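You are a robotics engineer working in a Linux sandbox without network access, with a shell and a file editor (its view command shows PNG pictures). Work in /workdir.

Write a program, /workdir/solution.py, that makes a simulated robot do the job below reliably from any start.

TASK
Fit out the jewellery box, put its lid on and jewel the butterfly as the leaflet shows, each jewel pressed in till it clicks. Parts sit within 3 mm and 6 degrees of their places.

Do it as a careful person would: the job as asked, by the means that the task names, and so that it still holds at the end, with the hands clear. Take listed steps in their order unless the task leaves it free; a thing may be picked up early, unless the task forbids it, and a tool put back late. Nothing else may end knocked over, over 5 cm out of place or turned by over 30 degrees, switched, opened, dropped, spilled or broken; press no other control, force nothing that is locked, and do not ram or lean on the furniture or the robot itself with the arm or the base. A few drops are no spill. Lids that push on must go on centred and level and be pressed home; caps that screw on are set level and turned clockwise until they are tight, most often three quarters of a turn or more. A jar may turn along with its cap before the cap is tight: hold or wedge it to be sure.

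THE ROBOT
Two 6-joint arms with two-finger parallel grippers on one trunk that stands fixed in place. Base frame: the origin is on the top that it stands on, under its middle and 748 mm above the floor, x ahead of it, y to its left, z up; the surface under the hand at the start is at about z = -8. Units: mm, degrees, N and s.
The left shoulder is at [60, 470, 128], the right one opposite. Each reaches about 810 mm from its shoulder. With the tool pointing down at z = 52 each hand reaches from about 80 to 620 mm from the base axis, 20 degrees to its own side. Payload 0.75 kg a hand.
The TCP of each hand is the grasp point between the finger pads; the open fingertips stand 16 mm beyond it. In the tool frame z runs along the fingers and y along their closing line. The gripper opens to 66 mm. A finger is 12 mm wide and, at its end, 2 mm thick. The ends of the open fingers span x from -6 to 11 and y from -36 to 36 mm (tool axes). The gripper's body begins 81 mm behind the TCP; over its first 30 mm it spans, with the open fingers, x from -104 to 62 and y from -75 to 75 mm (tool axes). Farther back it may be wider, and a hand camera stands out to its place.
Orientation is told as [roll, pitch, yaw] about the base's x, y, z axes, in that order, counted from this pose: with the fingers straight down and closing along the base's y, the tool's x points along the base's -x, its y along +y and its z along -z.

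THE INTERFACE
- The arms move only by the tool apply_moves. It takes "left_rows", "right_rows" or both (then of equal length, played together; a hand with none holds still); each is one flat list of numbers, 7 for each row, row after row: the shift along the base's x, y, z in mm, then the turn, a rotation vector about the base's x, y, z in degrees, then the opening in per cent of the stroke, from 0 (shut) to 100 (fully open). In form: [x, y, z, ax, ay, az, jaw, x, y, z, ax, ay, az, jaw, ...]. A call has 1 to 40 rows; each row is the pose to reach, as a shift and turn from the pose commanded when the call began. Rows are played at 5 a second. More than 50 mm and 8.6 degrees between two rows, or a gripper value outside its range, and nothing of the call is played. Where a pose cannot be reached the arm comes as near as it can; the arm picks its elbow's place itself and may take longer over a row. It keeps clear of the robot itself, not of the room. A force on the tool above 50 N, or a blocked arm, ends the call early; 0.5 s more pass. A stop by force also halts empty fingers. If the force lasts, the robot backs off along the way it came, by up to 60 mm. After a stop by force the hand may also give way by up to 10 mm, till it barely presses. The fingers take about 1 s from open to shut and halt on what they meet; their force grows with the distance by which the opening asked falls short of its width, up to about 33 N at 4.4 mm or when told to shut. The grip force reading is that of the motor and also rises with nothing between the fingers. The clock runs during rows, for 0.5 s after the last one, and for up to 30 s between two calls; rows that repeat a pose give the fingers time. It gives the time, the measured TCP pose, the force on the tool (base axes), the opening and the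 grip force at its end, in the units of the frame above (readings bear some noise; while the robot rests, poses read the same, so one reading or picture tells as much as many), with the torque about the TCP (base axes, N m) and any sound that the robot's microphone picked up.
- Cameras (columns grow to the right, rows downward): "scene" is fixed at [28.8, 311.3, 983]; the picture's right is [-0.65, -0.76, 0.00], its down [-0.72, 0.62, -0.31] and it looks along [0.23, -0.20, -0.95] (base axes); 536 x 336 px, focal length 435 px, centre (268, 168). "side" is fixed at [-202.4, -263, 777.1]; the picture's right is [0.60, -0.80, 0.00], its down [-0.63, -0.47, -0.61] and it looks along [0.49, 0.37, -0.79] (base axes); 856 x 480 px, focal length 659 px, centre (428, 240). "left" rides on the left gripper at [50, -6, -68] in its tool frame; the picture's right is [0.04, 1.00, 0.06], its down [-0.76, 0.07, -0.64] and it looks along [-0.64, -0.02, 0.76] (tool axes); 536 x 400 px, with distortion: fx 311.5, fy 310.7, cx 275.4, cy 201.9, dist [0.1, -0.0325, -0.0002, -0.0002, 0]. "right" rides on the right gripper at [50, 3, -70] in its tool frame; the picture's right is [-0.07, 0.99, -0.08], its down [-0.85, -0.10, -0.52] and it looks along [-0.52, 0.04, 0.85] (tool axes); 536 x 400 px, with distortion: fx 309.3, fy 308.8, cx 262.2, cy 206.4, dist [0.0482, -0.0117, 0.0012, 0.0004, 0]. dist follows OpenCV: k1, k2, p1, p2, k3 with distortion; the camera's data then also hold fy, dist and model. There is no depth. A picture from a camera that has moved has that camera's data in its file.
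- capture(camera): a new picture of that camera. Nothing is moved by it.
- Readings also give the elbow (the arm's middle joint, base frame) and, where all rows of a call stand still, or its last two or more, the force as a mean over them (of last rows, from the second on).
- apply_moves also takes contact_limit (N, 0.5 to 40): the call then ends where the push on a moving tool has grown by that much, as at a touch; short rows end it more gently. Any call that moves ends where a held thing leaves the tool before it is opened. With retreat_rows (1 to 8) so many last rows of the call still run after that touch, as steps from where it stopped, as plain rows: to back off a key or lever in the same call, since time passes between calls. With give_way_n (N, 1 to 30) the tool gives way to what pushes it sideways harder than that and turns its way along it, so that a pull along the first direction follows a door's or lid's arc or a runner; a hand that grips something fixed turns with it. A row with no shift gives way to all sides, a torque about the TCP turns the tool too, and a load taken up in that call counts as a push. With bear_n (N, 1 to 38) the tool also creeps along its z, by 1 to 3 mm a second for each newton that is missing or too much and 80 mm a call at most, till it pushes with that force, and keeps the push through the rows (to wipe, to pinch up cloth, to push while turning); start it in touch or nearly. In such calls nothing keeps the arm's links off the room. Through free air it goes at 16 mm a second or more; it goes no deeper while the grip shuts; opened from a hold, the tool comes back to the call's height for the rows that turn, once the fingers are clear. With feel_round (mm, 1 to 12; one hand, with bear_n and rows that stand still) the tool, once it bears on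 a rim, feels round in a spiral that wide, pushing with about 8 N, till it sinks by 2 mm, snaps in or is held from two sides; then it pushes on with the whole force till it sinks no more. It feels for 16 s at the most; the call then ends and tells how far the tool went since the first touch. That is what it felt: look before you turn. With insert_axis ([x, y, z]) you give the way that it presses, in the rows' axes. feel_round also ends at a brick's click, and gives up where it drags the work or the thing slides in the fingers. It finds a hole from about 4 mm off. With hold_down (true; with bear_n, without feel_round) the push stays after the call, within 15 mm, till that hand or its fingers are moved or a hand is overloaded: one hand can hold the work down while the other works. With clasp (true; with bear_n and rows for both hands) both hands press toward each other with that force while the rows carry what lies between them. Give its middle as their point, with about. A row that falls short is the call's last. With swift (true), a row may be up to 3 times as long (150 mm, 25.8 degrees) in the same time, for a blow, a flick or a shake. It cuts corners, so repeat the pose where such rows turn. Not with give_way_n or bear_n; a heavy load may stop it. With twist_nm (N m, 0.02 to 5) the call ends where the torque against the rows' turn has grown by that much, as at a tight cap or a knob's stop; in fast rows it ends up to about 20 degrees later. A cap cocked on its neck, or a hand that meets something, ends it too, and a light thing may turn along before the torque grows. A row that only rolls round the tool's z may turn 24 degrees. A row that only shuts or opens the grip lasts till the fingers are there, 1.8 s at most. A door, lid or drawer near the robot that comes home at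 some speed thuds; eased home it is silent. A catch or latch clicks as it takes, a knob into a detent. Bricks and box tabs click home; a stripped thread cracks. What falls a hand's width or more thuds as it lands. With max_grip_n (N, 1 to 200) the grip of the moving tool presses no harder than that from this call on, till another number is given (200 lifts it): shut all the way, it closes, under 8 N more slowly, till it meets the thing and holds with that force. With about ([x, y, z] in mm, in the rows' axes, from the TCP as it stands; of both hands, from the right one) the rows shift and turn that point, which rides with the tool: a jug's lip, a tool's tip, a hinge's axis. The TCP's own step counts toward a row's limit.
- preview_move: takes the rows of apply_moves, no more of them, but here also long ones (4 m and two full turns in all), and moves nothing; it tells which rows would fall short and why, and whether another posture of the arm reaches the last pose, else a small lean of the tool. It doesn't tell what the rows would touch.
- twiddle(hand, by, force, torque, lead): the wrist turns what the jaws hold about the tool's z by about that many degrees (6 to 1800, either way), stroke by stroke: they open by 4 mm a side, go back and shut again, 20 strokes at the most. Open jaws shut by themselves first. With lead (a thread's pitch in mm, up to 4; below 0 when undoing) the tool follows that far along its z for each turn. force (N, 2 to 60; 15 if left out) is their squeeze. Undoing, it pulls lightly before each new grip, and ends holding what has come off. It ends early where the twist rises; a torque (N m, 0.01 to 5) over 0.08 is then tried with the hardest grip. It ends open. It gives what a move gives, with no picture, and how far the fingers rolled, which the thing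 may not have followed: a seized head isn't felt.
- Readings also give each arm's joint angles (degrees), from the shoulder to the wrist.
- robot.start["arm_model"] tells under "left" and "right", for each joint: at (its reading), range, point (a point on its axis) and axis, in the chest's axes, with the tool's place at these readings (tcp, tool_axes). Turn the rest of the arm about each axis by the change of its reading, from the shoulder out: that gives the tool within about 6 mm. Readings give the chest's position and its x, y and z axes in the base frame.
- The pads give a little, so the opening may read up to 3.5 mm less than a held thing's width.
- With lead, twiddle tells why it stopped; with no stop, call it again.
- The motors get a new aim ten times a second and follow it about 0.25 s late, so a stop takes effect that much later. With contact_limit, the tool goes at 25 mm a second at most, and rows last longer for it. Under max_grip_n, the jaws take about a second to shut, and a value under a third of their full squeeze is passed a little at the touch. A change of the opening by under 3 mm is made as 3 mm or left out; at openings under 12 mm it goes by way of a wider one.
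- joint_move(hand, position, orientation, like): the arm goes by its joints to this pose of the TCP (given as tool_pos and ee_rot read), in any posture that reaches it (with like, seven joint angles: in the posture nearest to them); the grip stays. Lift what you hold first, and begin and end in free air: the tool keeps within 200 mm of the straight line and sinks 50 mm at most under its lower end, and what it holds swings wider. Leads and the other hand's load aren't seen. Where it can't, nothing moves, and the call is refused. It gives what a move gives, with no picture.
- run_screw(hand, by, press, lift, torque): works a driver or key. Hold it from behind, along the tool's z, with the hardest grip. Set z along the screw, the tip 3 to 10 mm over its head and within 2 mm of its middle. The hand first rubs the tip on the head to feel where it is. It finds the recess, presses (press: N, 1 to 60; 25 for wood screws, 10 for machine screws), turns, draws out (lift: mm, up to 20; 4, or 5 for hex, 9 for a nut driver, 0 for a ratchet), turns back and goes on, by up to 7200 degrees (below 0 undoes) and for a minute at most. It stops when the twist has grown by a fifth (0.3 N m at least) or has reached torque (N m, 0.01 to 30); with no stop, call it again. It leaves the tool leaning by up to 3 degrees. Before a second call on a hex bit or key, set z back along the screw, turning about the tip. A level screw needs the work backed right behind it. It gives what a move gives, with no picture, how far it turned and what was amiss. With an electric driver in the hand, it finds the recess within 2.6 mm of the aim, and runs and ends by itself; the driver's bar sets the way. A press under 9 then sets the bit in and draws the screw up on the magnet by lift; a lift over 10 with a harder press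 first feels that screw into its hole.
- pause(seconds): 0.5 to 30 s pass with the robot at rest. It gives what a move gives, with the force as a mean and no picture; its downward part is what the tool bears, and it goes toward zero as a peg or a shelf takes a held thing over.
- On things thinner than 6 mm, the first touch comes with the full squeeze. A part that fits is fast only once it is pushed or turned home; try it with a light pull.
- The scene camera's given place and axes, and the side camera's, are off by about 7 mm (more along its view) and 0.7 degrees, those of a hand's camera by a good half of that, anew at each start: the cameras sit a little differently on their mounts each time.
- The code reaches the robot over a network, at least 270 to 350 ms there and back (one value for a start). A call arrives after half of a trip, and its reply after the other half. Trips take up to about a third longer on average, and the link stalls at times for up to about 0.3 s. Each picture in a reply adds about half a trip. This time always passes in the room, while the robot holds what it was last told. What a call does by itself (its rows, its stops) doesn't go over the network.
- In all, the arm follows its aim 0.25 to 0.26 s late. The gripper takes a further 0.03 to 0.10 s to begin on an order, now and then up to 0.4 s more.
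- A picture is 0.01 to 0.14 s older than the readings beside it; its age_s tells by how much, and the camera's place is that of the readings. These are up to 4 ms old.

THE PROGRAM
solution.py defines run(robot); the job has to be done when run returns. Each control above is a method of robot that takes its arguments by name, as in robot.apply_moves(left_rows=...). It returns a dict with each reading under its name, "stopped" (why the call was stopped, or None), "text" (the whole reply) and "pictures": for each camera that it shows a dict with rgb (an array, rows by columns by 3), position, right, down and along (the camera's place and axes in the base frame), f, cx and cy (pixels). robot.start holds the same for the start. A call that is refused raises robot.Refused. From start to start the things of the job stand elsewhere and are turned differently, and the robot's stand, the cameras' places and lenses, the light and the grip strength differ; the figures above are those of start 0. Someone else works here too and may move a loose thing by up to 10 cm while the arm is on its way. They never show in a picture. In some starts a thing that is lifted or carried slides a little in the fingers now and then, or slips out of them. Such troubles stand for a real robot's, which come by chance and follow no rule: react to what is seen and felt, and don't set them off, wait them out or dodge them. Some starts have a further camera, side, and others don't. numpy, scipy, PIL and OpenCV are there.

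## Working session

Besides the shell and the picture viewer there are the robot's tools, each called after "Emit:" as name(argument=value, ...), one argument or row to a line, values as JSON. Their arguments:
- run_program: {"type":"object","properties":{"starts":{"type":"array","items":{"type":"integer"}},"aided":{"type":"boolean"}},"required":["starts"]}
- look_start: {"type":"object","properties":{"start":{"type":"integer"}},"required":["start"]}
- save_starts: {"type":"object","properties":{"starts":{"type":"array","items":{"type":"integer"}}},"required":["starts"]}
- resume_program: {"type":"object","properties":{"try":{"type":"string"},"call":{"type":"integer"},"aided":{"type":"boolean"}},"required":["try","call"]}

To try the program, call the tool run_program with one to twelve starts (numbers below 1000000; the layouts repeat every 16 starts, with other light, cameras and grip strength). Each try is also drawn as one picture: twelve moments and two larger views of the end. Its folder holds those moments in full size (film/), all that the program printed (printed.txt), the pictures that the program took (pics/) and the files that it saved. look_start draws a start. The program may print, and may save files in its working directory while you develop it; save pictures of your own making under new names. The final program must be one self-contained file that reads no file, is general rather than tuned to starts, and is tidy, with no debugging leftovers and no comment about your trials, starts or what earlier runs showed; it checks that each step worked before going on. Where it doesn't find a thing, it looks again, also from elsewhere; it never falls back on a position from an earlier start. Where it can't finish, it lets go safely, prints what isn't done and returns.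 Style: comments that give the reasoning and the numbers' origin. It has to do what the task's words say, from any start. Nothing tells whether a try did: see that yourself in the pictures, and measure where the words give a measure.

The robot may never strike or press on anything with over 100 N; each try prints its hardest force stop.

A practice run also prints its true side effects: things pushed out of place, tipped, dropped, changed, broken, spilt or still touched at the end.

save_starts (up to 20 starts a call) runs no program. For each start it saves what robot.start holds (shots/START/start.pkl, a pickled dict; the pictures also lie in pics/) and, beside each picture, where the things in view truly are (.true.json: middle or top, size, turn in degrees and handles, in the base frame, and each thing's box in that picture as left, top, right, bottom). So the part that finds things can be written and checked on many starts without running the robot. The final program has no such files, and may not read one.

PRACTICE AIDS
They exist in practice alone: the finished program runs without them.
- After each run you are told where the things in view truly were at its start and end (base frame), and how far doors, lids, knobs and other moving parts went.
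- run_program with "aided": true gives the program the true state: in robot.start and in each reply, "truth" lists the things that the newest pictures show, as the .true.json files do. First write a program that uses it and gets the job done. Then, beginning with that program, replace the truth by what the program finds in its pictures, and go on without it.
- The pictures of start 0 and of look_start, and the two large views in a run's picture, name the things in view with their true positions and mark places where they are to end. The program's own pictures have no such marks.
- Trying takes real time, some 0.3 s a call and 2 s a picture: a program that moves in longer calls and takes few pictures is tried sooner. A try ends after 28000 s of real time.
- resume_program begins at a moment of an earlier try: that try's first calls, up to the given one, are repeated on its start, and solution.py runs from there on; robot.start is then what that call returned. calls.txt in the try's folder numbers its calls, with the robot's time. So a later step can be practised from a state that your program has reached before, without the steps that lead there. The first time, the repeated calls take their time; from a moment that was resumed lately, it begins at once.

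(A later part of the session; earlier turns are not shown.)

```bash
cd /workdir && wc -l src/*.py && cat src/70_plan.py src/80_fit.py
```

```text
   116 src/10_geometry.py
   263 src/20_arm.py
   329 src/30_view.py
   136 src/40_shapes.py
   374 src/45_things.py
   239 src/50_bench.py
   187 src/60_stock.py
    81 src/70_plan.py
   263 src/80_fit.py
  1988 total

# ---------------------------------------------------------------------------------------------
# Choosing hand and grip. Costs are in points; setting a part down to take it anew costs REGRASP.
# ---------------------------------------------------------------------------------------------

REGRASP = 30.0
Station = namedtuple("Station", "cost pose opening")       # a part's pose, and how far the fingers open there


class Planner(Stock):
    """Finds the cheapest way for a part to its seat: at once, or by way of the table."""

    def strain(self, arm, T):
        """The cost of an awkward posture."""
        lean, slant = angle_between(T[:3, 2], -Z), abs(90 - angle_between(T[:3, 1], Z))
        margin = arm.margin(shifted(T, Z * 20)) if lean < 46 and slant < 30 else -1
        return 0.25 * lean + 0.4 * slant + 1.5 * max(12 - margin, 0) if margin > 0 else np.inf

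    def best_station(self, arm, part, grasp, options, limit=np.inf):
        """Of some (cost, pose) for a part, that where the hand has the easiest posture and the most room."""
        best = Station(np.inf, None, None)
        for cost, T in sorted(((cost + self.strain(arm, T @ grasp.pose), T) for cost, T in options if cost < limit),
                              key=lambda option: option[0]):
            for slack, fine in ((5, 0), (2.5, 4)):
                if cost + fine < min(best.cost, limit):
                    gaps = self.hand_gaps(T @ grasp.pose, grasp.width + 2 * slack, part)
                    total = cost + fine + 0.6 * ((6 - gaps).clip(0) ** 2).sum()
                    if total < best.cost and gaps.min() > -2:
                        best = Station(total, T, grasp.width + 2 * slack)
        return best

    def at_seat(self, arm, part, grasp, turns):
        """The best way to get to a part's seat. The nearer the camera is to the host's middle, the more it sees."""
        seats = [shifted(part.seat, Z * part.drop) @ pose(R=rot_z(yaw)) for yaw in turns]
        options = [(0.1 * norm(apply(T @ grasp.pose, 30 * X)[:2]), part.host.pose @ T) for T in seats]
        return self.best_station(arm, part, grasp, options if abs(grasp.lean) <= part.most_lean else [])

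    def at_table(self, arm, part, grasp, spot, limit=np.inf):
        """The best way to set a part down at a spot, as nearly upright as the grip allows."""
        options = []
        for lean in range(-45, 46, 5):
            R = hand_turn(0, Y * lean) @ grasp.pose[:3, :3].T
            cost = REGRASP * (1 + part.turns_left(angle_between(R[:, 2], Z)))
            place = (*spot, self.table - (part.hull @ R[2]).min())
            for T in [pose(place, rot_z(yaw) @ R) for yaw in range(0, 360, 20) if cost < limit]:
                outline = np.vstack([part.hull * share for share in (0.25, 0.5, 0.75, 1)])
                options.append((cost + ((12 - self.gaps(apply(T, outline), part)).clip(0) ** 2).sum(), T))
        return self.best_station(arm, part, grasp, options, limit)

    def free_spot(self, arm, part):
        """A clear place on the table that both this hand and the one nearer to the seat can reach."""
        seat = (part.host.pose @ part.seat)[:3, 3]
        places = grid(range(130, 400, 10), range(-400, 660, 10), [self.table + 8])
        room = np.min([norm(places) - TRUNK_RADIUS] + [thing.distances(places).min(1) for thing in self.placed(part)], 0)
        cost = 0.03 * (norm(part.hull[:, :2]).max() + 50 - room).clip(0) ** 2 + 0.03 * norm(places - part.pose[:3, 3])
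        for user in (arm, self.nearer_arm(seat)):
            # With the fingers straight down an arm reaches from 170 to 585 mm.
            cost += 0.01 * (np.abs(norm((places - user.shoulder)[:, :2]) - 380) - 140).clip(0) ** 2
        return places[cost.argmin(), :2]

    def plan(self, part):
        """The hand, the grip and the station for picking a part up."""
        grasps = part.grasps()
        seatings = {(arm, grasp): self.at_seat(arm, part, grasp, part.symmetry).cost
                    for arm in self.arms for grasp in grasps}
        easiest = min(seatings.values())
        if easiest == np.inf:
            raise Trouble(f"no hand reaches the seat of the {part.name}")
        best, choice = np.inf, None
        for arm in self.arms:
            spot = self.free_spot(arm, part)
            for grasp in sorted(grasps, key=lambda grasp: abs(grasp.lean)):
                start = self.best_station(arm, part, grasp, [(grasp.cost, T) for T in part.alike(part.pose)], best)
                if start.cost < best:
                    onward = seatings[arm, grasp] - easiest
                    onward = min(onward, self.at_table(arm, part, grasp, spot, min(onward, best - start.cost)).cost)
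                    if start.cost + onward < best:
                        best, choice = start.cost + onward, (arm, grasp, start, onward == seatings[arm, grasp] - easiest)
        if not choice:
            raise Trouble(f"no hand can get at the {part.name}")
        return choice

# ---------------------------------------------------------------------------------------------
# The job.
# ---------------------------------------------------------------------------------------------

class Fitter(Planner):
    """Picks the parts up, carries them and seats them."""

    def __init__(self, robot):
        super().__init__(robot)
        # (kind, host, seat) in the leaflet's order. The pad goes in the middle cell on the clasp's side.
        standing = FLOOR + DIVIDER_TOP
        self.steps = [("long divider", self.box, pose(Z * standing)),
                      *[("short divider", self.box, pose((x, 0, standing), rot_z(90))) for x in (SLOT_X, -SLOT_X)],
                      ("ring pad", self.box, pose((0, -(INNER_Y + DIVIDER_HALF) / 2, FLOOR + PAD_HALVES[2]))),
                      ("lid", self.box, pose(Z * LID_ON_BOX)),
                      *[(kind, self.lid, pose(hole + Z * BEZEL))
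                        for kind, pair in zip(JEWELS, LID_HOLES.reshape(-1, 2, 3)) for hole in pair]]

    def open_steps(self):
        return [(kind, host, seat) for kind, host, seat in self.steps
                if not any(part.seat is seat for part in host.guests)]

    def pick(self, arm, part, grasp, opening):
        def goal(back=0.0):
            return shifted(part.pose @ grasp.pose @ pose(Z * min(18 - back, 0)), up * min(back, 18))

        # The hand comes along its fingers, which keeps the part in the picture. The last stretch leads down in their
        # plane, so that neither brushes it.
        across = (part.pose @ grasp.pose)[:3, 1]
        up = unit(Z - across * across[2])
        self.travel(arm, self.lifted(arm, goal(40)))
        arm.jaws(opening)
        for back, doubt in ((40, 3), (22, 1)):
            arm.glide(goal(back), step=20)
            if not part.track([arm.look()], doubt, 0.5):
                raise Trouble(f"the {part.name} is no longer where it was")
        arm.settle(goal(18), 1.0)
        arm.glide(goal(), step=4, learn=False)
        arm.lower(goal(), 1.5)
        if arm.over(goal()) > 2.5:
            raise Trouble(f"the fingers met something on their way to the {part.name}")
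        arm.jaws(0)
        if not 0.45 * grasp.width < arm.gap < grasp.width + 2:
            arm.jaws(opening)
            raise Trouble(f"the fingers missed the {part.name}")
        # The jaws centre and align the part; along their faces it stays as it is.
        off = pose_twist(inverse(arm.tool()) @ goal()) * (1, 0, 1, 0, 1, 0)
        arm.load, arm.grasp, arm.hold = part, grasp, twist_pose(off) @ inverse(grasp.pose)
        part.pressed, part.pushes, arm.hold_seen = False, 0, False
        self.check_hold(arm, arm.look())
        arm.glide(shifted(arm.tool(), Z * 35), step=6)

    def check_hold(self, arm, view):
        """See how the load sits in the fingers; it may have slid. False if that cannot be made out."""
        part, grip = arm.load, inverse(arm.hold) @ pose(TIP - 4 * Z)
        if arm.gap < 0.3 * arm.grasp.width:
            raise Trouble(f"the {part.name} has slipped out")
        fit = best_fit([part.in_hand(view, grip, not arm.hold_seen)], 0.85 * part.least_share)
        if fit:
            part.pose, arm.hold, arm.hold_seen = fit.pose, inverse(arm.tool()) @ fit.pose, True
        return bool(fit)

    def let_go(self, arm, opening):
        arm.load.pose = arm.tool() @ arm.hold
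        arm.load = None
        arm.jaws(opening)
        arm.glide(self.lifted(arm, arm.tool()))

    def set_down(self, arm):
        part = arm.load
        station = self.at_table(arm, part, arm.grasp, self.free_spot(arm, part))
        if station.pose is None:
            raise Trouble(f"there is no room to set the {part.name} down")
        self.travel(arm, shifted(station.pose @ inverse(arm.hold), Z * 25))
        self.check_hold(arm, arm.look())
        T = station.pose @ inverse(arm.hold)
        arm.glide(shifted(T, Z * 6), step=6)
        arm.lower(T, min(self.table + 2 - apply(T, TIP)[2], -4))
        if part in self.dividers:
            arm.bear(10)             # in case it has swivelled in the fingers, this stands it on its whole edge
        arm.bear(0)
        self.let_go(arm, station.opening)

    def press(self, arm, part):
        """Push harder step by step, up to the part's force or a step beyond its click."""
        try:
            for force in np.arange(8, part.press + 1, 4):
                clicked = arm.clicked
                arm.bear(force)
                # At a reading of 50 N the robot stops and backs off, which would pull at a part that it holds.
                if clicked or (arm.load and arm.push > 38):
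                    break
            arm.bear(4)          # with no push left at all, the arm might pull
        except Trouble as trouble:
            print(trouble)

    def seat(self, arm):
        def goal(stage, nudge=(0, 0, 0)):
            return host.pose @ seat @ shifted(stage, nudge) @ inverse(arm.hold)

        def aim(height, doubt):
            if norm(pose_twist(arm.hold @ arm.grasp.pose)[3:]) > 15 or not arm.reaches(goal(stages[0][0])):
                raise Trouble(f"the {part.name} has swivelled in the fingers")
            self.travel(arm, goal(stages[0][0], Z * height))
            view = arm.look()
            known = self.check_hold(arm, view)
            # The lid fills the picture, so it goes by the last sight of the box and by touch.
            if part is not self.lid and not host.track([view.without([part])], doubt) and doubt > 1:
                host.lost = True
                raise Trouble(f"the {host.name} is no longer where it was")
            return known

        part, host = arm.load, arm.load.host
        station = self.at_seat(arm, part, arm.grasp, part.symmetry)
        if station.pose is None:
            raise Trouble(f"the seat of the {part.name} is out of reach")
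        seat = inverse(host.pose) @ shifted(station.pose, -Z * part.drop)
        stages = part.way_in(seat)
        for tries, nudge in enumerate(part.nudges):
            if not any([aim(45, 3), aim(6, 1)]) and tries:
                raise Trouble(f"the {part.name} has shifted in the fingers")
            way = [[goal(stage, nudge) for stage in stretch] for stretch in stages]
            end = shifted(way[-1][-1], Z * (part.drop - stages[-1][-1][2, 3]))
            if part.drop:
                end[2, 3] = (station.pose @ arm.grasp.pose)[2, 3]
            arm.glide(way[0][0], step=3)
            arm.settle(way[0][0])
            arm.clicked = False
            for stretch in way:
                arm.glide(*stretch, step=1.7, learn=False)
                if arm.over(stretch[-1]) > 6:
                    break
            else:
                arm.lower(end, 1 if part.drop else -5)
            if -4.5 < arm.over(end) < part.guided:
                if not part.drop:
                    self.press(arm, part)
                self.let_go(arm, station.opening)
                part.pressed = arm.clicked or part not in self.jewels
                return
            arm.glide(shifted(arm.tool(), Z * (8 - arm.over(way[0][0]))), step=4)
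        raise Trouble(f"the {part.name} does not go in")

    def push_home(self, part):
        """Press on top of a part in its seat with the tips of the shut fingers, and feel whether it is down."""
        def goal(height=0.0, side=1):
            return shifted(host.pose @ place, Z * (height - part.drop) + side * astray)

        host, arm, top = part.host, self.nearer_arm(part.pose[:3, 3]), Grasp(Z * part.hull[:, 2].max(), 90, 0, -5)
        astray = (part.pose - host.pose @ part.seat)[:3, 3] * (X + Y) * (part is self.pad)
        station = self.at_seat(arm, part, top, range(0, 360, 30))
        if station.pose is None:
            raise Trouble(f"the {part.name} is out of reach")
        place = inverse(host.pose) @ station.pose @ top.pose
        self.travel(arm, self.lifted(arm, goal()))
        arm.jaws(0)
        arm.glide(goal(45), step=20)
        if not host.track([arm.look().without([part])], 3):
            raise Trouble(f"the {host.name} is no longer where it was")
        arm.glide(goal(9), step=8)
        arm.settle(goal(9), 1.0)
        arm.clicked = False
        arm.lower(goal())
        self.press(arm, part)
        part.pressed = arm.clicked if part in self.jewels else arm.over(goal()) < 4
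        part.pushes += 1
        if astray.any():
            arm.glide(goal(arm.over(goal()) - 3, side=-1), step=1, learn=False)       # drags it to its middle
        arm.glide(self.lifted(arm, arm.tool()))

    def carry(self, part):
        """Take a part to its seat, or else to a place on the table from which that can be done."""
        arm, grasp, start, direct = self.plan(part)
        part.pose = start.pose
        self.pick(arm, part, grasp, start.opening)
        if not direct:
            return self.set_down(arm)
        try:
            self.seat(arm)
        except Trouble as trouble:
            if part is self.lid or not part.host.lost:
                raise
            print(f"{trouble}; looking again")
            self.locate(part.host, arm)
            self.seat(arm)

    def recover(self):
        """After a mishap: get the hand empty and clear."""
        arm = self.working
        if not arm:
            return
        if arm.load and arm.gap < 0.3 * arm.grasp.width:
            arm.load.pose = arm.tool() @ arm.hold
            arm.load.lost, arm.load = True, None
        self.travel(arm, self.lifted(arm, arm.tool()))
        if arm.load:
            self.set_down(arm)

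    def review(self):
        """Fitting one part may have disturbed another. Such a divider counts as loose again."""
        views = self.locate(self.box)
        for divider in self.dividers:
            self.box.guests.remove(divider)
            fit = divider.in_box(views)
            divider.pose = fit.pose if fit else self.box.pose @ divider.seat
            if fit and divider.within(divider.leeway):
                self.box.guests.append(divider)

    def advance(self, kind, host, seat):
        """Look at the part for this step and do what it needs next. The step is done once it is seen in its seat."""
        part = self.fetch(kind, host, seat)
        if part.pressed and part.within(part.leeway):
            host.guests.append(part)
            if part is self.pad:
                self.review()
            if part is self.lid:
                self.take_stock()
        elif part.pushes < 2 and (part.within(part.leeway) or part.within(part.in_seat)):
            self.push_home(part)
        else:
            self.carry(part)

    def work(self):
        """Go through the steps in their order. Each gets twenty rounds, and a round with a mishap counts twice."""
        rounds, mishap = Counter(), False
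        while self.open_steps():
            kind, host, seat = self.open_steps()[0]
            rounds[id(seat)] += 1 + mishap
            if rounds[id(seat)] > 20:
                return
            try:
                if mishap:
                    self.recover()
                if not self.clasp_found:
                    self.calibrate()
                    self.find_clasp()
                elif mishap and not (host is self.box and norm((self.lid.pose - host.pose)[:2, 3]) < 120):
                    self.locate(host)        # it may have been pushed; but a box under its lid cannot be measured
                if not self.jewels:
                    self.take_stock()
                self.advance(kind, host, seat)
                mishap = False
            except (Trouble, self.robot.Refused) as trouble:
                print(f"{trouble}; looking again")
                mishap = True

    def withdraw(self):
        """Get the hands empty and out of the way."""
        for _ in range(3):
            try:
                self.recover()
                return self.park()
            except (Trouble, self.robot.Refused) as trouble:
                print(trouble)


def run(robot):
    fitter = Fitter(robot)
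    fitter.work()
    fitter.withdraw()
    missing = [kind for kind, _, _ in fitter.open_steps()]
    print("Not fitted: " + ", ".join(missing) if missing else "All parts are fitted.")
```

```bash
cd /workdir && cat src/10_geometry.py src/20_arm.py
```

```text
import copy
import itertools
import re
from collections import Counter, namedtuple
from functools import partial

import cv2
import numpy as np
from scipy.interpolate import CubicSpline
from scipy.linalg import block_diag
from scipy.optimize import least_squares
from scipy.spatial.transform import Rotation

# ---------------------------------------------------------------------------------------------
# Geometry. Lengths are in mm and angles in degrees; a pose is a 4 x 4 matrix.
# ---------------------------------------------------------------------------------------------

X, Y, Z = np.eye(3)


def unit(v):
    v = np.asarray(v, float)
    return v / np.maximum(np.linalg.norm(v, axis=-1, keepdims=True), 1e-9)


def norm(v):
    return np.linalg.norm(v, axis=-1)


def blend(a, b, share):
    return a + (b - a) * share


def wrap(angle, period=360.0):
    return (angle + period / 2) % period - period / 2


def rot_y(angle):
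    c, s = np.cos(np.radians(angle)), np.sin(np.radians(angle))
    return np.array([[c, 0, s], [0, 1, 0], [-s, 0, c]])


def rot_z(angle):
    c, s = np.cos(np.radians(angle)), np.sin(np.radians(angle))
    return np.array([[c, -s, 0], [s, c, 0], [0, 0, 1]])


def rot(vector):
    return cv2.Rodrigues(np.radians(np.asarray(vector, float)))[0]


def rot_vector(R):
    return Rotation.from_matrix(R).as_rotvec(degrees=True)


def pose(position=(0, 0, 0), R=np.eye(3)):
    T = np.eye(4)
    T[:3, :3], T[:3, 3] = R, position
    return T


def inverse(T):
    return pose(-T[:3, :3].T @ T[:3, 3], T[:3, :3].T)


def apply(T, points):
    return np.asarray(points, float) @ T[:3, :3].T + T[:3, 3]


def shifted(T, shift):
    return pose(T[:3, 3] + shift, T[:3, :3])


def twist_pose(twist):
    """The pose for a shift and a rotation vector, six numbers."""
    return pose(twist[:3], rot(twist[3:]))


def pose_twist(T):
    return np.r_[T[:3, 3], rot_vector(T[:3, :3])]


def heading(vector):
    return np.degrees(np.arctan2(vector[1], vector[0]))


def angle_between(a, b):
    return np.degrees(np.arccos(np.clip(unit(a) @ unit(b), -1, 1)))


def grid(xs, ys, zs=(0,)):
    return np.array(list(itertools.product(xs, ys, zs)), float)


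def bounds(points, margin=0.0):
    return np.array([points.min(0) - margin, points.max(0) + margin])


def ring(radius, count, z=0.0):
    a = np.arange(count) * 2 * np.pi / count
    return np.c_[radius * np.cos(a), radius * np.sin(a), np.full(count, z)]


def helix(top, bottom, radius):
    """Points that circle on their way down: a turn for every 4 mm, in eight steps."""
    heights = np.arange(top, bottom, -0.5)
    return np.resize(ring(radius, 8), (len(heights), 3)) + np.outer(heights, Z)


def tilt(T):
    return angle_between(T[:3, 2], Z)


def level(T):
    """The pose, set upright by the shortest turn."""
    return pose(T[:3, 3], rot(unit(np.cross(T[:3, 2] + 1e-6 * X, Z)) * tilt(T)) @ T[:3, :3])

# ---------------------------------------------------------------------------------------------
# The arms.
# ---------------------------------------------------------------------------------------------

class Trouble(Exception):
    """A step went wrong. Whoever catches this looks again and starts the step afresh."""


FINGERS_DOWN = np.diag([-1.0, 1.0, -1.0])
STROKE = 66.0
JOINTS = [0, 1, 3, 4, 5, 6]              # the third of the seven joint readings is a dummy
ELBOW_BEND = 11.23                       # the upper arm leans forward by this at zero (from arm_model)
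# From stepping each joint to and fro: its stiffness in N m per degree, and how far friction holds it off its
# command when it bears no load. The arm sags as if this weight (N) hung on its fingertips.
STIFFNESS = np.array([1.5, 3.2, 3.8, 1.5, 1.5, 0.2])
PLAY = np.array([0.15, 0.1, 0.15, 0.15, 0.27, 0.15])
WEIGHT = 7.0
NEAREST = 170.0                          # any nearer to its own shoulder, the hand would meet the arm's base
TIP = np.array([2.0, 0.0, 16.0])         # between the very ends of the fingers (tool frame)
# The gripper's rails, the bracket on one side of them and the camera on the other.
HAND_POINTS = np.vstack([grid((-35, 35), (-75, -35, 0, 35, 75), (-70,)), grid((-104, -70), (-30, 30), (-81, -140)),
                         grid((40, 70), (-20, 20), (-55,))])


class Arm:
    """One arm: its kinematics, its errors, and moves that make up for its friction."""

    def __init__(self, robot, name):
        self.robot, self.name = robot, name
        model = robot.start["arm_model"][name]
        points = np.array(model["point"])
        self.side = np.sign(model["axis"][0][2])                 # the left arm is the mirror image
        self.shoulder = points[1] + robot.start["chest position"]
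        self.upper, self.fore = norm(points[3] - points[1]), norm(points[5] - points[3])
        self.hand = norm(model["tcp"] - points[5])
        self.limits = (np.array(model["range"])[JOINTS] + (2, -2)).T
        self.errors = np.zeros(18)       # zero errors of the joints, twist of the shoulder, twist of the hand
        self.learnt = np.zeros((2, 6))   # further lag of each joint going up and going down
        self.opening = STROKE
        self.load = self.grasp = self.hold = None    # the part in the fingers, and its pose in the tool's frame
        self.hold_seen = self.clicked = False
        self.read(robot.start)
        self.aim, self.aim_known = self.command(self.q, 0), False
        self.mount = inverse(self.chain(self.q)[0]) @ View(robot.start["pictures"][name]).pose

    def chain(self, q):
        """The tool's pose as the motors tell it, with a point on each joint's axis and that axis."""
        waist = rot_z(self.side * q[0])
        elbow = self.shoulder + (waist @ rot_y(q[1] + ELBOW_BEND))[:, 2] * self.upper
        fore = waist @ rot_y(q[1] + q[2]) @ rot_z(self.side * q[3])
        wrist = elbow + fore[:, 2] * self.fore
        tool = fore @ rot_y(q[4]) @ rot_z(self.side * q[5])
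        axes = [self.side * Z, waist[:, 1], waist[:, 1], self.side * fore[:, 2], fore[:, 1], self.side * tool[:, 2]]
        return pose(wrist + tool[:, 2] * self.hand, tool), [self.shoulder] * 2 + [elbow] + [wrist] * 3, axes

    def unchain(self, T, least_bend=0.0):
        """The joints for such a pose, elbow up and wrist bent down. Out of reach, it comes as near as it can."""
        wrist = T[:3, 3] - T[:3, 2] * self.hand - self.shoulder
        cosine = np.clip((wrist @ wrist - self.upper ** 2 - self.fore ** 2) / (2 * self.upper * self.fore), -1, 1)
        bend = max(np.arccos(cosine), np.radians(least_bend))
        lean = np.arctan2(norm(wrist[:2]), wrist[2]) - np.arctan2(self.fore * np.sin(bend),
                                                                 self.upper + self.fore * cosine)
        M = (rot_z(heading(wrist)) @ rot_y(np.degrees(lean + bend))).T @ T[:3, :3]
        return np.array([self.side * heading(wrist), np.degrees(lean) - ELBOW_BEND, np.degrees(bend) + ELBOW_BEND,
                         self.side * heading(M[:, 2]), angle_between(M[:, 2], Z),
                         self.side * heading((-M[2, 0], M[2, 1]))])

    def tool(self, q=None, errors=None):
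        """Where the fingers truly are at these joint readings."""
        errors = self.errors if errors is None else errors
        T = shifted(self.chain((self.q if q is None else q) + errors[:6])[0], -self.shoulder)
        return shifted(twist_pose(errors[6:12]) @ T @ twist_pose(errors[12:]), self.shoulder)

    def joints_for(self, T, near=None):
        """The readings at which the fingers truly have this pose; if asked, near to others and within the limits."""
        zeros, base, hand = self.errors.reshape(3, 6)
        T = inverse(twist_pose(base)) @ shifted(T, -self.shoulder) @ inverse(twist_pose(hand))
        q = self.unchain(shifted(T, self.shoulder), least_bend=12) - zeros
        return q if near is None else (near + wrap(q - near)).clip(*self.limits)

    def reaches(self, T):
        return norm((self.tool(self.joints_for(T).clip(*self.limits)) - T)[:3, 3]) < 1.5

    def margin(self, T):
        """By how many degrees this pose is clear of the joints' limits; below zero it is out of reach."""
        q = self.joints_for(T)
        clear = np.minimum(q - self.limits[0], self.limits[1] - q)
        own_base = (norm((T[:3, 3] - self.shoulder)[:2]) - NEAREST) / 3
        # The last joint needs some range to spare for corrections. A nearly straight elbow or wrist makes small
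        # moves of the tool into large ones of the joints.
        return min(clear.min(), clear[5] - 6, q[2] - ELBOW_BEND - 22, q[4] - 20, own_base)

    def read(self, reply):
        turn = Rotation.from_euler("xyz", reply[self.name + "_ee_rot"], degrees=True).as_matrix()
        self.q = self.unchain(pose(reply[self.name + "_tool_pos"], turn @ FINGERS_DOWN))
        self.gap = reply[self.name + "_finger_gap"]
        self.push = reply[self.name + "_wrist_force"][2]
        self.reply = reply

    def lowest(self, T):
        """The height of the lowest point of the hand, and of what it holds, at this pose."""
        held = [apply(self.hold, self.load.hull)] if self.load else []
        return apply(T, np.vstack([TIP, HAND_POINTS] + held))[:, 2].min()

    def rehome(self, T):
        """Go to a pose in free air by an absolute command, so that the commanded pose is known."""
        self.aim = self.command(self.joints_for(T, self.q), 0).clip(*self.limits)
        T = self.chain(self.aim)[0]
        turn = Rotation.from_matrix(T[:3, :3] @ FINGERS_DOWN).as_euler("xyz", degrees=True)
        self.read(self.robot.joint_move(hand=self.name, position=T[:3, 3].tolist(), orientation=turn.tolist(),
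                                        like=np.insert(self.aim, 2, 0).tolist()))
        self.aim_known = True

    def play(self, aims, **options):
        """Command these joint angles one after the other, a row each (more where a step is too long)."""
        steps, ahead = [self.aim], list(np.clip(aims, *self.limits))[::-1]
        while ahead:
            twist = pose_twist(inverse(self.chain(steps[-1])[0]) @ self.chain(ahead[-1])[0])
            if norm(twist[:3]) > 48 or norm(twist[3:]) > 8.3:
                ahead.append((steps[-1] + ahead[-1]) / 2)
            else:
                steps.append(ahead.pop())
        for first in range(1, len(steps), 40):
            start, rows = self.chain(self.aim)[0], []
            for aim in steps[first:first + 40]:
                T = self.chain(aim)[0]
                rows += [*(T - start)[:3, 3], *rot_vector(T[:3, :3] @ start[:3, :3].T), 100 * self.opening / STROKE]
            reply = self.robot.apply_moves(**{self.name + "_rows": [float(v) for v in rows]}, **options)
            self.read(reply)
            self.aim = aim
            for sound in re.findall("snap|click|pop", "".join(re.findall("heard.*", reply["text"]))):
                self.clicked = sound != "pop"
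            if reply["stopped"] or "out of reach" in reply["text"]:
                self.aim, self.aim_known = self.q, False
                raise Trouble(f"the {self.name} arm fell short: {reply['stopped'] or 'out of reach'}")

    def command(self, q, way):
        """What to command for the joints to come to these angles, each going its way (+1, -1, or 0 if unknown)."""
        sag = self.yielding(-WEIGHT * Z, q)
        return q - sag + way * (PLAY + 0.6 * np.abs(sag)) - np.abs(way) * np.where(way > 0, *self.learnt)

    def follow(self, path, learn=True):
        """Lead the joints along a path. In free air, what each then falls short by is made up for next time."""
        anchor, way, aims = self.q, np.zeros(6), [self.aim]
        for q in path:
            going = (np.abs(q - anchor) > 0.1) | ((q - anchor) * way > 0)
            way, anchor = np.where(going, np.sign(q - anchor), way), np.where(going, q, anchor)
            aims.append(np.where(going, self.command(q, way), aims[-1]))
        self.play(aims[1:] + aims[-1:])
        if learn:
            self.learnt += 0.35 * np.clip(self.q - path[-1], -0.4, 0.4) * [way > 0, way < 0]
            self.learnt = self.learnt.clip(-0.6, 0.6)

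    def swing(self, up, over, T):
        """A long move by way of two high poses, slowing at the end. Shoulder and elbow flatten the others' arc."""
        def reaches(q):
            tool, points, _ = self.chain(q)
            return ([tool[:3, 3], points[-1]] - self.shoulder) @ rot_z(self.side * q[0]) @ X

        path, goal = [self.q], self.joints_for(T).clip(*self.limits)
        for last in (self.joints_for(up, self.q), self.joints_for(over, goal), goal):
            first = path[-1]
            start, end = self.tool(first), self.tool(last)
            count = round(max(norm((end - start)[:3, 3]) / 38, norm(last - first) / 9) + 0.45)
            for share in np.arange(1, count) / count:
                q, straight = blend(first, last, share), blend(start, end, share)[:3, 3] - self.shoulder
                # Neither fingers nor wrist come nearer to the arm's base than they are at the ends.
                wanted = np.minimum(reaches(first), reaches(last)).clip((norm(straight[:2]), 0))
                for _ in range(2):
                    shift = rot_z(self.side * q[0]) @ X * (wanted - reaches(q)).max()
                    shift[2] = blend(self.lowest(start), self.lowest(end), share) - self.lowest(self.tool(q))
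                    _, shoulder, elbow, *_ = self.unchain(shifted(self.chain(q)[0], shift), least_bend=12) - q
                    q = q + (0, shoulder, elbow, 0, -(shoulder + elbow) * np.cos(np.radians(q[3])), 0)
                path.append(q.clip(*self.limits))
            path += [last] * (count > 0)
        if len(path) > 1:
            self.follow(path[1:-1] + [blend(*path[-2:], 0.75), path[-1]])

    def glide(self, *poses, step=12.0, learn=True):
        """Straight moves of up to so many mm a row. They end slowly, since the joints overshoot a quick stop."""
        path, left = [], 0.0
        for start, end in list(zip((self.tool(), *poses), poses))[::-1]:
            twist = pose_twist(inverse(start) @ end)
            length = rest = max(norm(twist[:3]), 2 * norm(twist[3:]), 0.1)
            while rest > 0:
                path.append(self.joints_for(start @ twist_pose(twist * rest / length), self.q))
                stride = min(step, 1.4 + 0.3 * left)
                rest, left = rest - stride, left + stride
        self.follow(path[::-1], learn)

    def settle(self, T, within=0.7):
        """Get onto a pose. Tiny steps only make the joints stick and slip, so each try is a new, steady run-up."""
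        goal = self.joints_for(T, self.q)
        for _ in range(6):
            miss = apply(T, TIP) - apply(self.tool(), TIP)
            twisted = abs(pose_twist(inverse(self.tool()) @ T)[5]) > 0.7 * within
            if norm(miss * (1, 1, 0.4)) < within and not twisted:
                return
            aside = abs(np.cross(unit(T[:3, 3] - self.shoulder), miss)[2]) > 0.6 * within
            run_up = self.joints_for(shifted(T, Z * 7), goal) - goal + np.array([0.8, 0, 0, -1.4, 0, 0]) * aside
            run_up[5] += 1.4 * (aside or twisted)
            self.follow([goal + run_up * share for share in (0.6, 1, 1, 0.8, 0.6, 0.4, 0.2, 0)])

    def over(self, T):
        """How high the tool is over a pose."""
        return self.tool()[2, 3] - T[2, 3]

    def lower(self, T, least=-4.0):
        """Go down toward a pose, 3 mm at a time, till the tool trails as if something bore it with 4 N."""
        height, give = self.over(T), self.over(self.tool(self.q + self.yielding(-4 * Z, self.q)))
        while least < self.over(T) < height + give:
            height = min(height, self.over(T)) - 3
            self.glide(shifted(T, Z * height), step=2, learn=False)

    def bear(self, force):
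        """Push straight down with about this force (N), by leading each joint by as much as it gives under it."""
        aim = self.command(self.q, 0) + self.yielding(-Z * force, self.q)
        self.play([(self.aim + aim) / 2, aim, aim])

    def jaws(self, opening, **options):
        self.opening = min(opening, STROKE)
        self.play([self.aim] * 2, **options)

    def yielding(self, force, q):
        """How far the joints give way to a force on the fingertips."""
        T, points, axes = self.chain(q + self.errors[:6])
        return np.cross(axes, apply(T, TIP) - points) @ force / 1000 / STIFFNESS

    def look(self):
        view = View(self.robot.capture(camera=self.name)["pictures"][self.name])
        view.arm, view.q, view.gap = self, self.q, self.gap
        self.register(view)
        if self.load:
            self.load.pose = self.tool() @ self.hold
        return view

    def register(self, view):
        """Give a picture of this hand its true pose, and blank the fingers out."""
        view.pose = self.tool(view.q) @ self.mount
        view.free[:] = 1
        # Behind the outline a finger swells into its carriage, which fills the picture's corner.
        outline = np.vstack([(24, 90, -38), (22, 40, -38), FINGER, (-32, 8, -64), (-32, 150, -64)]) + Y * view.gap / 2
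        for points in (outline, outline * MIRROR_Y):
            chain = line_edges(points, spacing=1.0, closed=True)[0]
            pixels = view.pixels(apply(inverse(self.mount), chain)).round().astype(np.int32)
            cv2.fillPoly(view.free, [pixels], 0)
            cv2.polylines(view.free, [pixels], True, 0, 5)

    def fit_mount(self, views):
        """Find the camera's true place on the hand from the fingers' outline; it errs most along its view."""
        targets = [(view, lambda eye, gap=view.gap: finger_edges(gap),
                    lambda twist: inverse(self.mount @ twist_pose(twist))) for view in views]
        for view in views:
            view.free[:] = 1
        spread = np.diag([3, 3, 6, 0.3, 0.3, 0.3]) ** 2
        best = max((fit_edges(targets, spread, (32, 16, 8, 4, 2), np.r_[start, 0, 0, 0])
                    for start in grid((-3, 3), (0,), (-10, 0, 10))), key=lambda fit: fit.found)
        if best.share < 0.6:
            raise Trouble(f"the {self.name} camera does not see its fingers")
        self.mount = self.mount @ twist_pose(best.values)
        for view in views:
            self.register(view)
```

```bash
cd /workdir && cat src/45_things.py
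```

```text
# ---------------------------------------------------------------------------------------------
# The things on the bench: how each is recognised, gripped and seated.
# ---------------------------------------------------------------------------------------------

COARSE, FINE = (16, 10, 6, 3, 2, 2), (8, 5, 3, 2, 2)       # reaches of a fit, in pixels
JEWELS = {"small pink jewel": (SMALL, PINK), "small teal jewel": (SMALL, TEAL), "small blue jewel": (SMALL, BLUE),
          "large teal jewel": (LARGE, TEAL), "large purple jewel": (LARGE, PURPLE)}


def best_fit(fits, least_share):
    """The fit that explains the most edges, with a fine for those that it misses; None if all are poor."""
    return max((fit for fit in fits if fit.share > least_share and fit.found > 10),
               key=lambda fit: fit.found * (1 - 0.4 / fit.share), default=None)


class Thing:
    """A thing with edges for the camera, and blocks (lowest corner, highest corner) to keep clear of."""

    rounding = 0.0

    def __init__(self, name, blocks):
        self.name, self.blocks = name, np.array(blocks, float)
        self.hull = np.vstack([grid(*block.T) for block in self.blocks])
        self.pose, self.lost = None, True
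        self.guests = []         # the parts that are seated in it

    def bare(self, edges, eye):
        """Those of its edges that its guests do not hide."""
        return unhidden(edges, eye, [bounds(apply(part.seat, part.hull), 1) for part in self.guests])

    def distances(self, points):
        """How far each point is from each block; below zero it is inside."""
        local = apply(inverse(self.pose), points).reshape(-1, 1, 3)
        out = np.maximum(self.blocks[:, 0] - local, local - self.blocks[:, 1])
        aside = norm(out[..., :2].clip(0)) + out[..., :2].max(2).clip(None, 0) - self.rounding
        out = np.stack([aside, out[..., 2]], -1)
        return norm(out.clip(0)) + out.max(2).clip(None, 0)

    def track(self, views, doubt, least_share=0.6):
        """Correct its place by about so many mm, and its yaw by half as many degrees. False if it is not there."""
        spread = np.array([1, 1, 0.3, 0.01, 0.01, 0.5]) * doubt
        fits = [fit_pose(views, self.edges, self.pose, spread, reaches, axes=pose(R=self.pose[:3, :3].T))
                for reaches in ([COARSE, FINE] if doubt > 2 else [FINE])]
        # Where few edges show, the long reach may catch a wrong one: so a jump has to explain clearly more of them.
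        fit = max(fits, key=lambda fit: fit.share - 0.01 * norm(fit.values[:2]))
        if not best_fit([fit], least_share):
            return False
        self.pose = fit.pose
        return True


class Box(Thing):
    def __init__(self):
        super().__init__("box", BOX_BLOCKS)

    def edges(self, eye):
        return self.bare(box_edges(eye), eye)

    def clasp_votes(self, view):
        """Above zero if the picture shows the bright clasp on the -y wall or bare wood on the other."""
        votes = 0.0
        for side in (1, -1):
            wall = grid((-6, 0, 6, -36, -30, -24, 24, 30, 36), (-side * (BOX_Y + 1),), (31, 35, 39))
            pixels = view.project(apply(self.pose, wall)).reshape(3, -1, 2)
            eye = apply(inverse(self.pose), view.pose[:3, 3]) - wall.mean(0)
            seen = view.shows(pixels).all(1)
            if angle_between(eye, -side * Y) < 75 and seen[0] and seen[1:].any():
                middle, *beside = sample(view.rgb, pixels[seen])[..., 1].mean(1)
                votes += side * np.clip(middle / (np.mean(beside) + 1e-6) - 1.25, -0.2, 0.2)
        return votes


class Board(Thing):
    edges = staticmethod(board_edges)

    def __init__(self):
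        super().__init__("board", [((-BOARD_X, -BOARD_Y, 0), (BOARD_X, BOARD_Y, BOARD_TOP))])


class Grasp:
    """The tool's pose in a part's frame: spun about the part's z, and leant about the closing line."""

    def __init__(self, tip, spin, lean, width, cost=0.0):
        R = rot_z(spin) @ rot_y(lean) @ FINGERS_DOWN
        self.pose, self.lean, self.width, self.cost = pose(tip - R @ TIP, R), lean, width, cost


class Part(Thing):
    """A thing that has to be brought to its seat, a pose in the frame of its host."""

    host = seat = None
    pressed, pushes = False, 0
    nudges = np.outer((0, 0, 1.5, -1.5), X)  # where it does not go in, it is tried again, then to the sides
    symmetry = (0, 180)          # turns about its z that make no difference
    least_share = 0.8            # of its edges that have to be seen to recognise it
    look_from = 160.0
    sight_lines = (-Z, -Z)       # the ways to look at it, in its own frame
    most_lean = 30               # of the fingers, while they seat it
    drop = 0.0                   # it is let go this far over its seat
    guided = 3.5                 # this far over that, it has found its way in
    press = 16.0                 # N to push it home with
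    leeway = (2.5, 2.5, 2.5, 4, 2, 3)        # how far it may be seen off its seat, along and about its own axes
    in_seat = 0                  # beyond its leeway but within this, it is pushed into place and not taken out

    def __init__(self, name, blocks):
        super().__init__(name, blocks)
        self.kinds = [name]

    @property
    def done(self):
        return self.host is not None and self in self.host.guests

    @property
    def pose(self):
        """Once it is seated, it and its host move as one."""
        return self.host.pose @ self.seat if self.done else self.loose_pose

    @pose.setter
    def pose(self, T):
        if self.done:
            self.host.pose = T @ inverse(self.seat)
        self.loose_pose = T

    def alike(self, T):
        return [T @ pose(R=rot_z(yaw)) for yaw in self.symmetry]

    def off_seat(self):
        """Shift and turn from its seat."""
        return min((pose_twist(inverse(T) @ self.pose) for T in self.alike(self.host.pose @ self.seat)),
                   key=lambda off: norm(off[3:]))

    def within(self, limits):
        return (np.abs(self.off_seat()) < limits).all()

    def way_in(self, seat):
        """Stretches of poses over its seat, in that frame; after each it is felt whether the part went along."""
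        return [[pose(Z * 9.7)]]             # a jewel's peg and the lid's lip are 6 mm deep

    def turns_left(self, tilt):
        """How many more times it has to be turned over if it is let go at this tilt."""
        return 0 if tilt < 1 else np.inf

    def held_edges(self, grip, gap):
        return self.edges

    def in_hand(self, view, grip, fresh):
        """A fit of how it sits in the fingers. The grip has the tool's axes and lies where the fingers press.

        One picture can hardly tell a shift across the fingers from one along them. A fresh grip errs across them;
        later on, the part can have slid toward their tips or swivelled.
        """
        spread, shifts = np.array(self.slack, float), (2 * X, -2 * X)
        if not fresh:
            spread[[0, 2]], shifts = (0.25 * spread[0], 3), (4 * Z, -4 * Z)
        starts = [0 * X, *shifts, *np.outer((2.5, -2.5), spread * np.eye(6)[4])]
        return fit_pose([view], self.held_edges(grip, view.gap), self.pose, spread, COARSE, starts, grip)

    def in_box(self, views):
        """A fit of it in its seat or lodged over that, where the box and the other parts hide much of it; or None."""
        def fitted(edges, place, spread, reaches):
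            def showing(eye):
                own = edges(eye)
                return unhidden((apply(place, own[0]), *own), apply(place, eye), blocks)[1:]

            return fit_pose(views, showing, self.host.pose @ place, spread, reaches)

        blocks = [*self.host.blocks] + [bounds(apply(part.seat, part.hull)) for part in self.host.guests]
        return (best_fit([fitted(self.seated_edges, self.seat, (2, 2, 1, 0.5, 0.3, 2), FINE)], 0.9 * self.least_share)
                or best_fit([fitted(self.edges, self.seat @ T, (3, 2, 4, 4, 4, 2), COARSE) for T in self.lodgings()],
                            self.least_share))


class Divider(Part):
    look_from = 200.0
    sight_lines = ((0, 0.45, -1), (0, -0.45, -1))
    nudges = np.outer((0, 0, 2, -2), Y)
    guided = 6.0
    press = 12.0
    slack = (2, 0.3, 1, 0.5, 1.5, 1)
    leeway, in_seat = (3, 2.5, 3, 4, 2, 3), (4, 3, 10, 6, 6, 3)

    def __init__(self, name, half):
        super().__init__(name, [np.outer((-1, 1), (half, DIVIDER_HALF, DIVIDER_TOP))])
        self.half = half

    def way_in(self, seat):
        # It has only a millimetre of play, so it goes in aslant, well clear of the wall at its lower end. That end
        # then leans on the wall while the other end comes down, which therefore cannot miss. Farther down it
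        # levels out, or it would wedge, and circles to find its slots.
        rim = BOX_TOP - FLOOR
        entry = [(4.8, 0, rim + 16), (4.8, 0, rim + 12), (-3.6, 0, rim), (-3.6, 0, rim - 3)]
        way = [shifted(self.slanted(np.interp(z, (rim - 17, rim - 3), (0, -8)), 0), (x, y, z))
               for x, y, z in (*entry, *helix(rim - 3.5, rim - 27, 2) * MIRROR_X)]
        return [way[:20], way[20:36], way[36:]]

    def slanted(self, first, second):
        """Its pose over the seat when its two ends are so high."""
        return pose(Z * ((first + second) / 2 - DIVIDER_TOP),
                    rot_y(np.degrees(np.arcsin((first - second) / 2 / self.half)))) @ pose(Z * DIVIDER_TOP)

    def edges(self, eye):
        return divider_edges(self.half)

    seated_edges = edges

    def grasps(self):
        # An end or a notch close to the camera shows how it sits in the fingers. 10 mm deep leaves the
        # fingertips above the clips and the jewels.
        places = (0, -14, 46, -46) if self.half > 70 else (-16, -22, -30, 16, 28)
        return [Grasp((x, 0, DIVIDER_TOP - 10), 0, lean, 2 * DIVIDER_HALF, 0.25 * abs(x - places[self.half < 70]))
                for x in places for lean in range(-30, 31, 10)]

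    def lodgings(self):
        """Each end may be down, on its ribs or on the rim."""
        return [self.slanted(*ends) for ends in itertools.product((0, 14, 28, 40), repeat=2)]

    def recognise(self, views):
        starts = [(x, y, 0, 0, pitch) for x, y, pitch in np.vstack([(0, 0, 0), 7 * np.eye(3), -7 * np.eye(3)])]
        return best_fit([fit_pose(views, self.edges, self.pose, (6, 6, 3, 0.1, 6, 4), COARSE, starts)], self.least_share)


class Pad(Part):
    edges, seated_edges = staticmethod(pad_edges), staticmethod(partial(pad_edges, in_cell=True))
    least_share = 0.55
    most_lean = 20
    drop = 14.0                  # any lower, the opening fingers would take hold of the dividers beside it
    press = 8.0
    slack = (1.5, 0.2, 1, 0.5, 4, 0.5)
    leeway, in_seat = (1.7, 2.8, 3.5, 5, 5, 5), (6, 5, 9, 12, 12, 10)

    def __init__(self):
        super().__init__("ring pad", [(-PAD_HALVES, PAD_HALVES)])

    def way_in(self, seat):
        # It passes the rim (40) well clear of it, then moves over its cell above the dividers (28). The ribs leave it
        # less than a millimetre to either side, so it circles as it comes down between them.
        y = 5 * seat[1, 1]
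        return [[pose(point) for point in ((0, y, 47), (0, y, 37), Z * 34, *helix(30, 18, 1.6), Z * 17)]]

    def grasps(self):
        found = []
        for spin, lean in itertools.product((0, 90), range(-180, 180, 10)):
            up = (rot_z(spin) @ rot_y(lean))[:, 2]
            surface = 1 / np.abs(up / PAD_HALVES).max()
            found.append(Grasp(up * (surface - 13), spin, lean, 2 * PAD_HALVES[0 if spin else 1]))
        return found

    def held_edges(self, grip, gap):
        def squashed(eye):
            points, directions, signs = pad_edges(eye / scale)
            return points * scale, unit(directions * scale), signs

        # The jaws read about a millimetre less than its width, and it bulges a little.
        scale = np.where(np.abs(grip[:3, 1]) > 0.7, (gap + 1) / 2 / PAD_HALVES, 1.02)
        return squashed

    def lodgings(self):
        """It may stick on its way down, or be tipped toward any side."""
        tips = np.vstack([(0, 0, 0), ring(22, 4), ring(44, 4)])
        return [pose(Z * z, rot(tip)) for tip in tips for z in (8, 16, 24)]

    def turns_left(self, tilt):
        return tilt / 40 if tilt < 30 else 1 + abs(tilt - 90) / 40 if tilt < 115 else np.inf

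    def recognise(self, views):
        places = grid(*[np.arange(-12.5, 13, 2.5)] * 2, (-11, -5, 0, 5, 11)) + self.pose[:3, 3]
        guesses = []
        for face, count in ((np.eye(3), 4), (rot_y(90), 3), (rot(X * 90), 3), (rot_y(180), 2)):
            guesses += match(views, pad_edges, [rot_z(yaw) @ face for yaw in range(0, 360, 11)], places, 1.5)[:count]
        fits = [fit_pose(views, pad_edges, T, (4, 4, 4, 10, 10, 10), COARSE) for T in guesses]
        return best_fit(fits, self.least_share)


class Lid(Part):
    symmetry = (0,)
    look_from = 220.0
    most_lean = 20
    nudges = np.vstack([(0, 0, 0), ring(1.4, 4), ring(2.6, 6)])
    press = 24.0
    slack = (2, 1, 2, 2, 3, 2)               # how far it may be off in the fingers, along and about the tool's axes
    leeway = (150, 150, 2.5, 1.5, 1.2, 60)   # level and at this height, its lip can only be inside the box

    def __init__(self):
        super().__init__("lid", [((-BOX_X, -BOX_Y, -LID_FACE), (BOX_X, BOX_Y, 0)), HANDLE_BLOCK])

    def edges(self, eye):
        return self.bare(lid_edges(eye), eye)

    def grasps(self):
        return [Grasp(Z * (4 + abs(lean) / 12), spin, lean, 15) for spin in (90, 270) for lean in range(-20, 21, 10)]

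    def recognise(self, views):
        return best_fit([fit_pose(views, self.edges, self.pose, (8, 8, 5, 4, 4, 4), (24,) + COARSE)], 0.75)


class Jewel(Part):
    """A jewel, or a spot that may be one. Its kinds are those that it could still turn out to be."""

    symmetry = range(0, 360, 15)
    look_from = 140.0
    most_lean = 10
    press = 44.0
    slack = (1.2, 0.3, 0.3, 0.3, 0.5, 0.1)
    leeway = (4, 4, 5, 8, 8, 180)            # its click tells the rest

    def __init__(self, kinds, T):
        super().__init__("jewel", [((0, 0, -BEZEL), (0, 0, 2 * BEZEL))])
        self.pose, self.lost = T, False
        self.narrow_to(kinds)

    def narrow_to(self, kinds):
        self.kinds = kinds
        radii, colours = zip(*[JEWELS[kind] for kind in kinds])
        self.rounding, self.colour = max(radii), colours[0] if len(set(colours)) == 1 else ANY
        self.hull = np.vstack([ring(PEG_RADIUS - 0.5, 16, -PEG_END), ring(0.96 * self.rounding, 24, -BEZEL),
                               ring(self.rounding, 24, BEZEL), ring(self.rounding / 2, 8, BEZEL + self.rounding / 2)])

    def edges(self, eye):
        """Seen aslant from above, the far facets mirror what is behind them, so their edge is left out."""
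        edges = points, _, signs = jewel_edges(self.rounding, self.colour, eye)
        far = (signs != ANY) & (points[:, :2] @ unit(eye[:2]) < -0.3 * self.rounding)
        return select(edges, ~far) if 27 < angle_between(eye, Z) < 50 and tilt(self.pose) < 20 else edges

    def grasps(self):
        # From above the tips stop short of the bezel's foot; from the side they go well past its widest part.
        return [Grasp(rot_y(lean)[:, 2] * -(1.7 + 2.3 * np.sin(np.radians(lean)) ** 2), 0, lean, 2 * self.rounding)
                for lean in range(-180, 180, 5)]

    def turns_left(self, tilt):
        # Up to 55 degrees it falls onto peg and rim, up to 105 onto its side, and beyond that back onto its crown.
        return 0 if tilt < 1 else 1 + abs(tilt - 35) / 200 if tilt < 52 else 2 + (max(tilt - 95, 0) / 10) ** 2

    def recognise(self, views):
        places = grid(*[np.arange(-10.5, 11, 1.5)] * 2, (-6, -3, 0, 3)) + self.pose[:3, 3]
        fits = {kind: max(jewel_fits(views, places, *JEWELS[kind]), key=lambda fit: fit.worth) for kind in self.kinds}
        best = max(fits, key=lambda kind: fits[kind].worth)
        fit = fits[best]
        if fit.share < 0.68 or fit.colours < 0.65:
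            return None
        # The farther it is turned over, the less its stone shows; face down it shows only its size.
        least = fit.worth - np.interp(tilt(fit.pose), (50, 100, 120), (0, 0.06, 1))
        self.narrow_to([kind for kind in fits if JEWELS[kind][0] == JEWELS[best][0] and fits[kind].worth >= least])
        return fit


def jewel_fits(views, places, radius, colour):
    """Fits of a jewel that stands, lies on peg and rim, leans on something, or lies on its side, a facet or its top."""
    edges = partial(jewel_edges, radius, colour)
    for slant, loose in ((0, 0), (74 - 3.3 * radius, 3), (68, 5), (93, 2), (132, 6), (180, 0)):
        turns = [rot_z(yaw) @ rot_y(slant) for yaw in range(0, 360, 20 if loose else 360)]
        for T in match(views, edges, turns, places, 0.8)[:2]:
            fit = fit_pose(views, edges, T, (3, 3, 2, 3 * loose + 0.01, loose + 0.01, 0.01), FINE)
            fit.colours = true_colours(views, edges, fit.pose, colour)
            # The metal mirrors its surroundings. So colours count for less than edges, and a standing jewel, whose
            # bezel hardly shows against the ground, gets a head start.
            fit.worth = fit.share * np.sqrt(fit.colours) * (1 if slant else 1.25)
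            yield fit


def true_colours(views, edges, T, colour):
    """For a jewel at this pose: the share of its edges that have the stone's colour, or none, just inside them."""
    right = [False]
    for view in views:
        seen = inverse(view.pose) @ T
        points, directions, signs = edges(inverse(seen)[:3, 3])
        pixels, normals = view.trace(seen, points, directions)
        # Colours bleed across an edge, yet a stone may show as no more than a sliver: so two depths are tried.
        inside = pixels + np.multiply.outer((1.2, 2.6), normals) * view.focal[0] / seen[2, 3]
        tints = {hue: tint(sample(view.rgb, inside), hue) for hue in HUES}
        most = np.max(list(tints.values()), 0)
        fitting = np.where(signs == ANY, most[1] < 0.35, (tints[colour] >= most.clip(0.22)).any(0))
        right += list(fitting[view.shows(pixels)])
    return np.mean(right)
```

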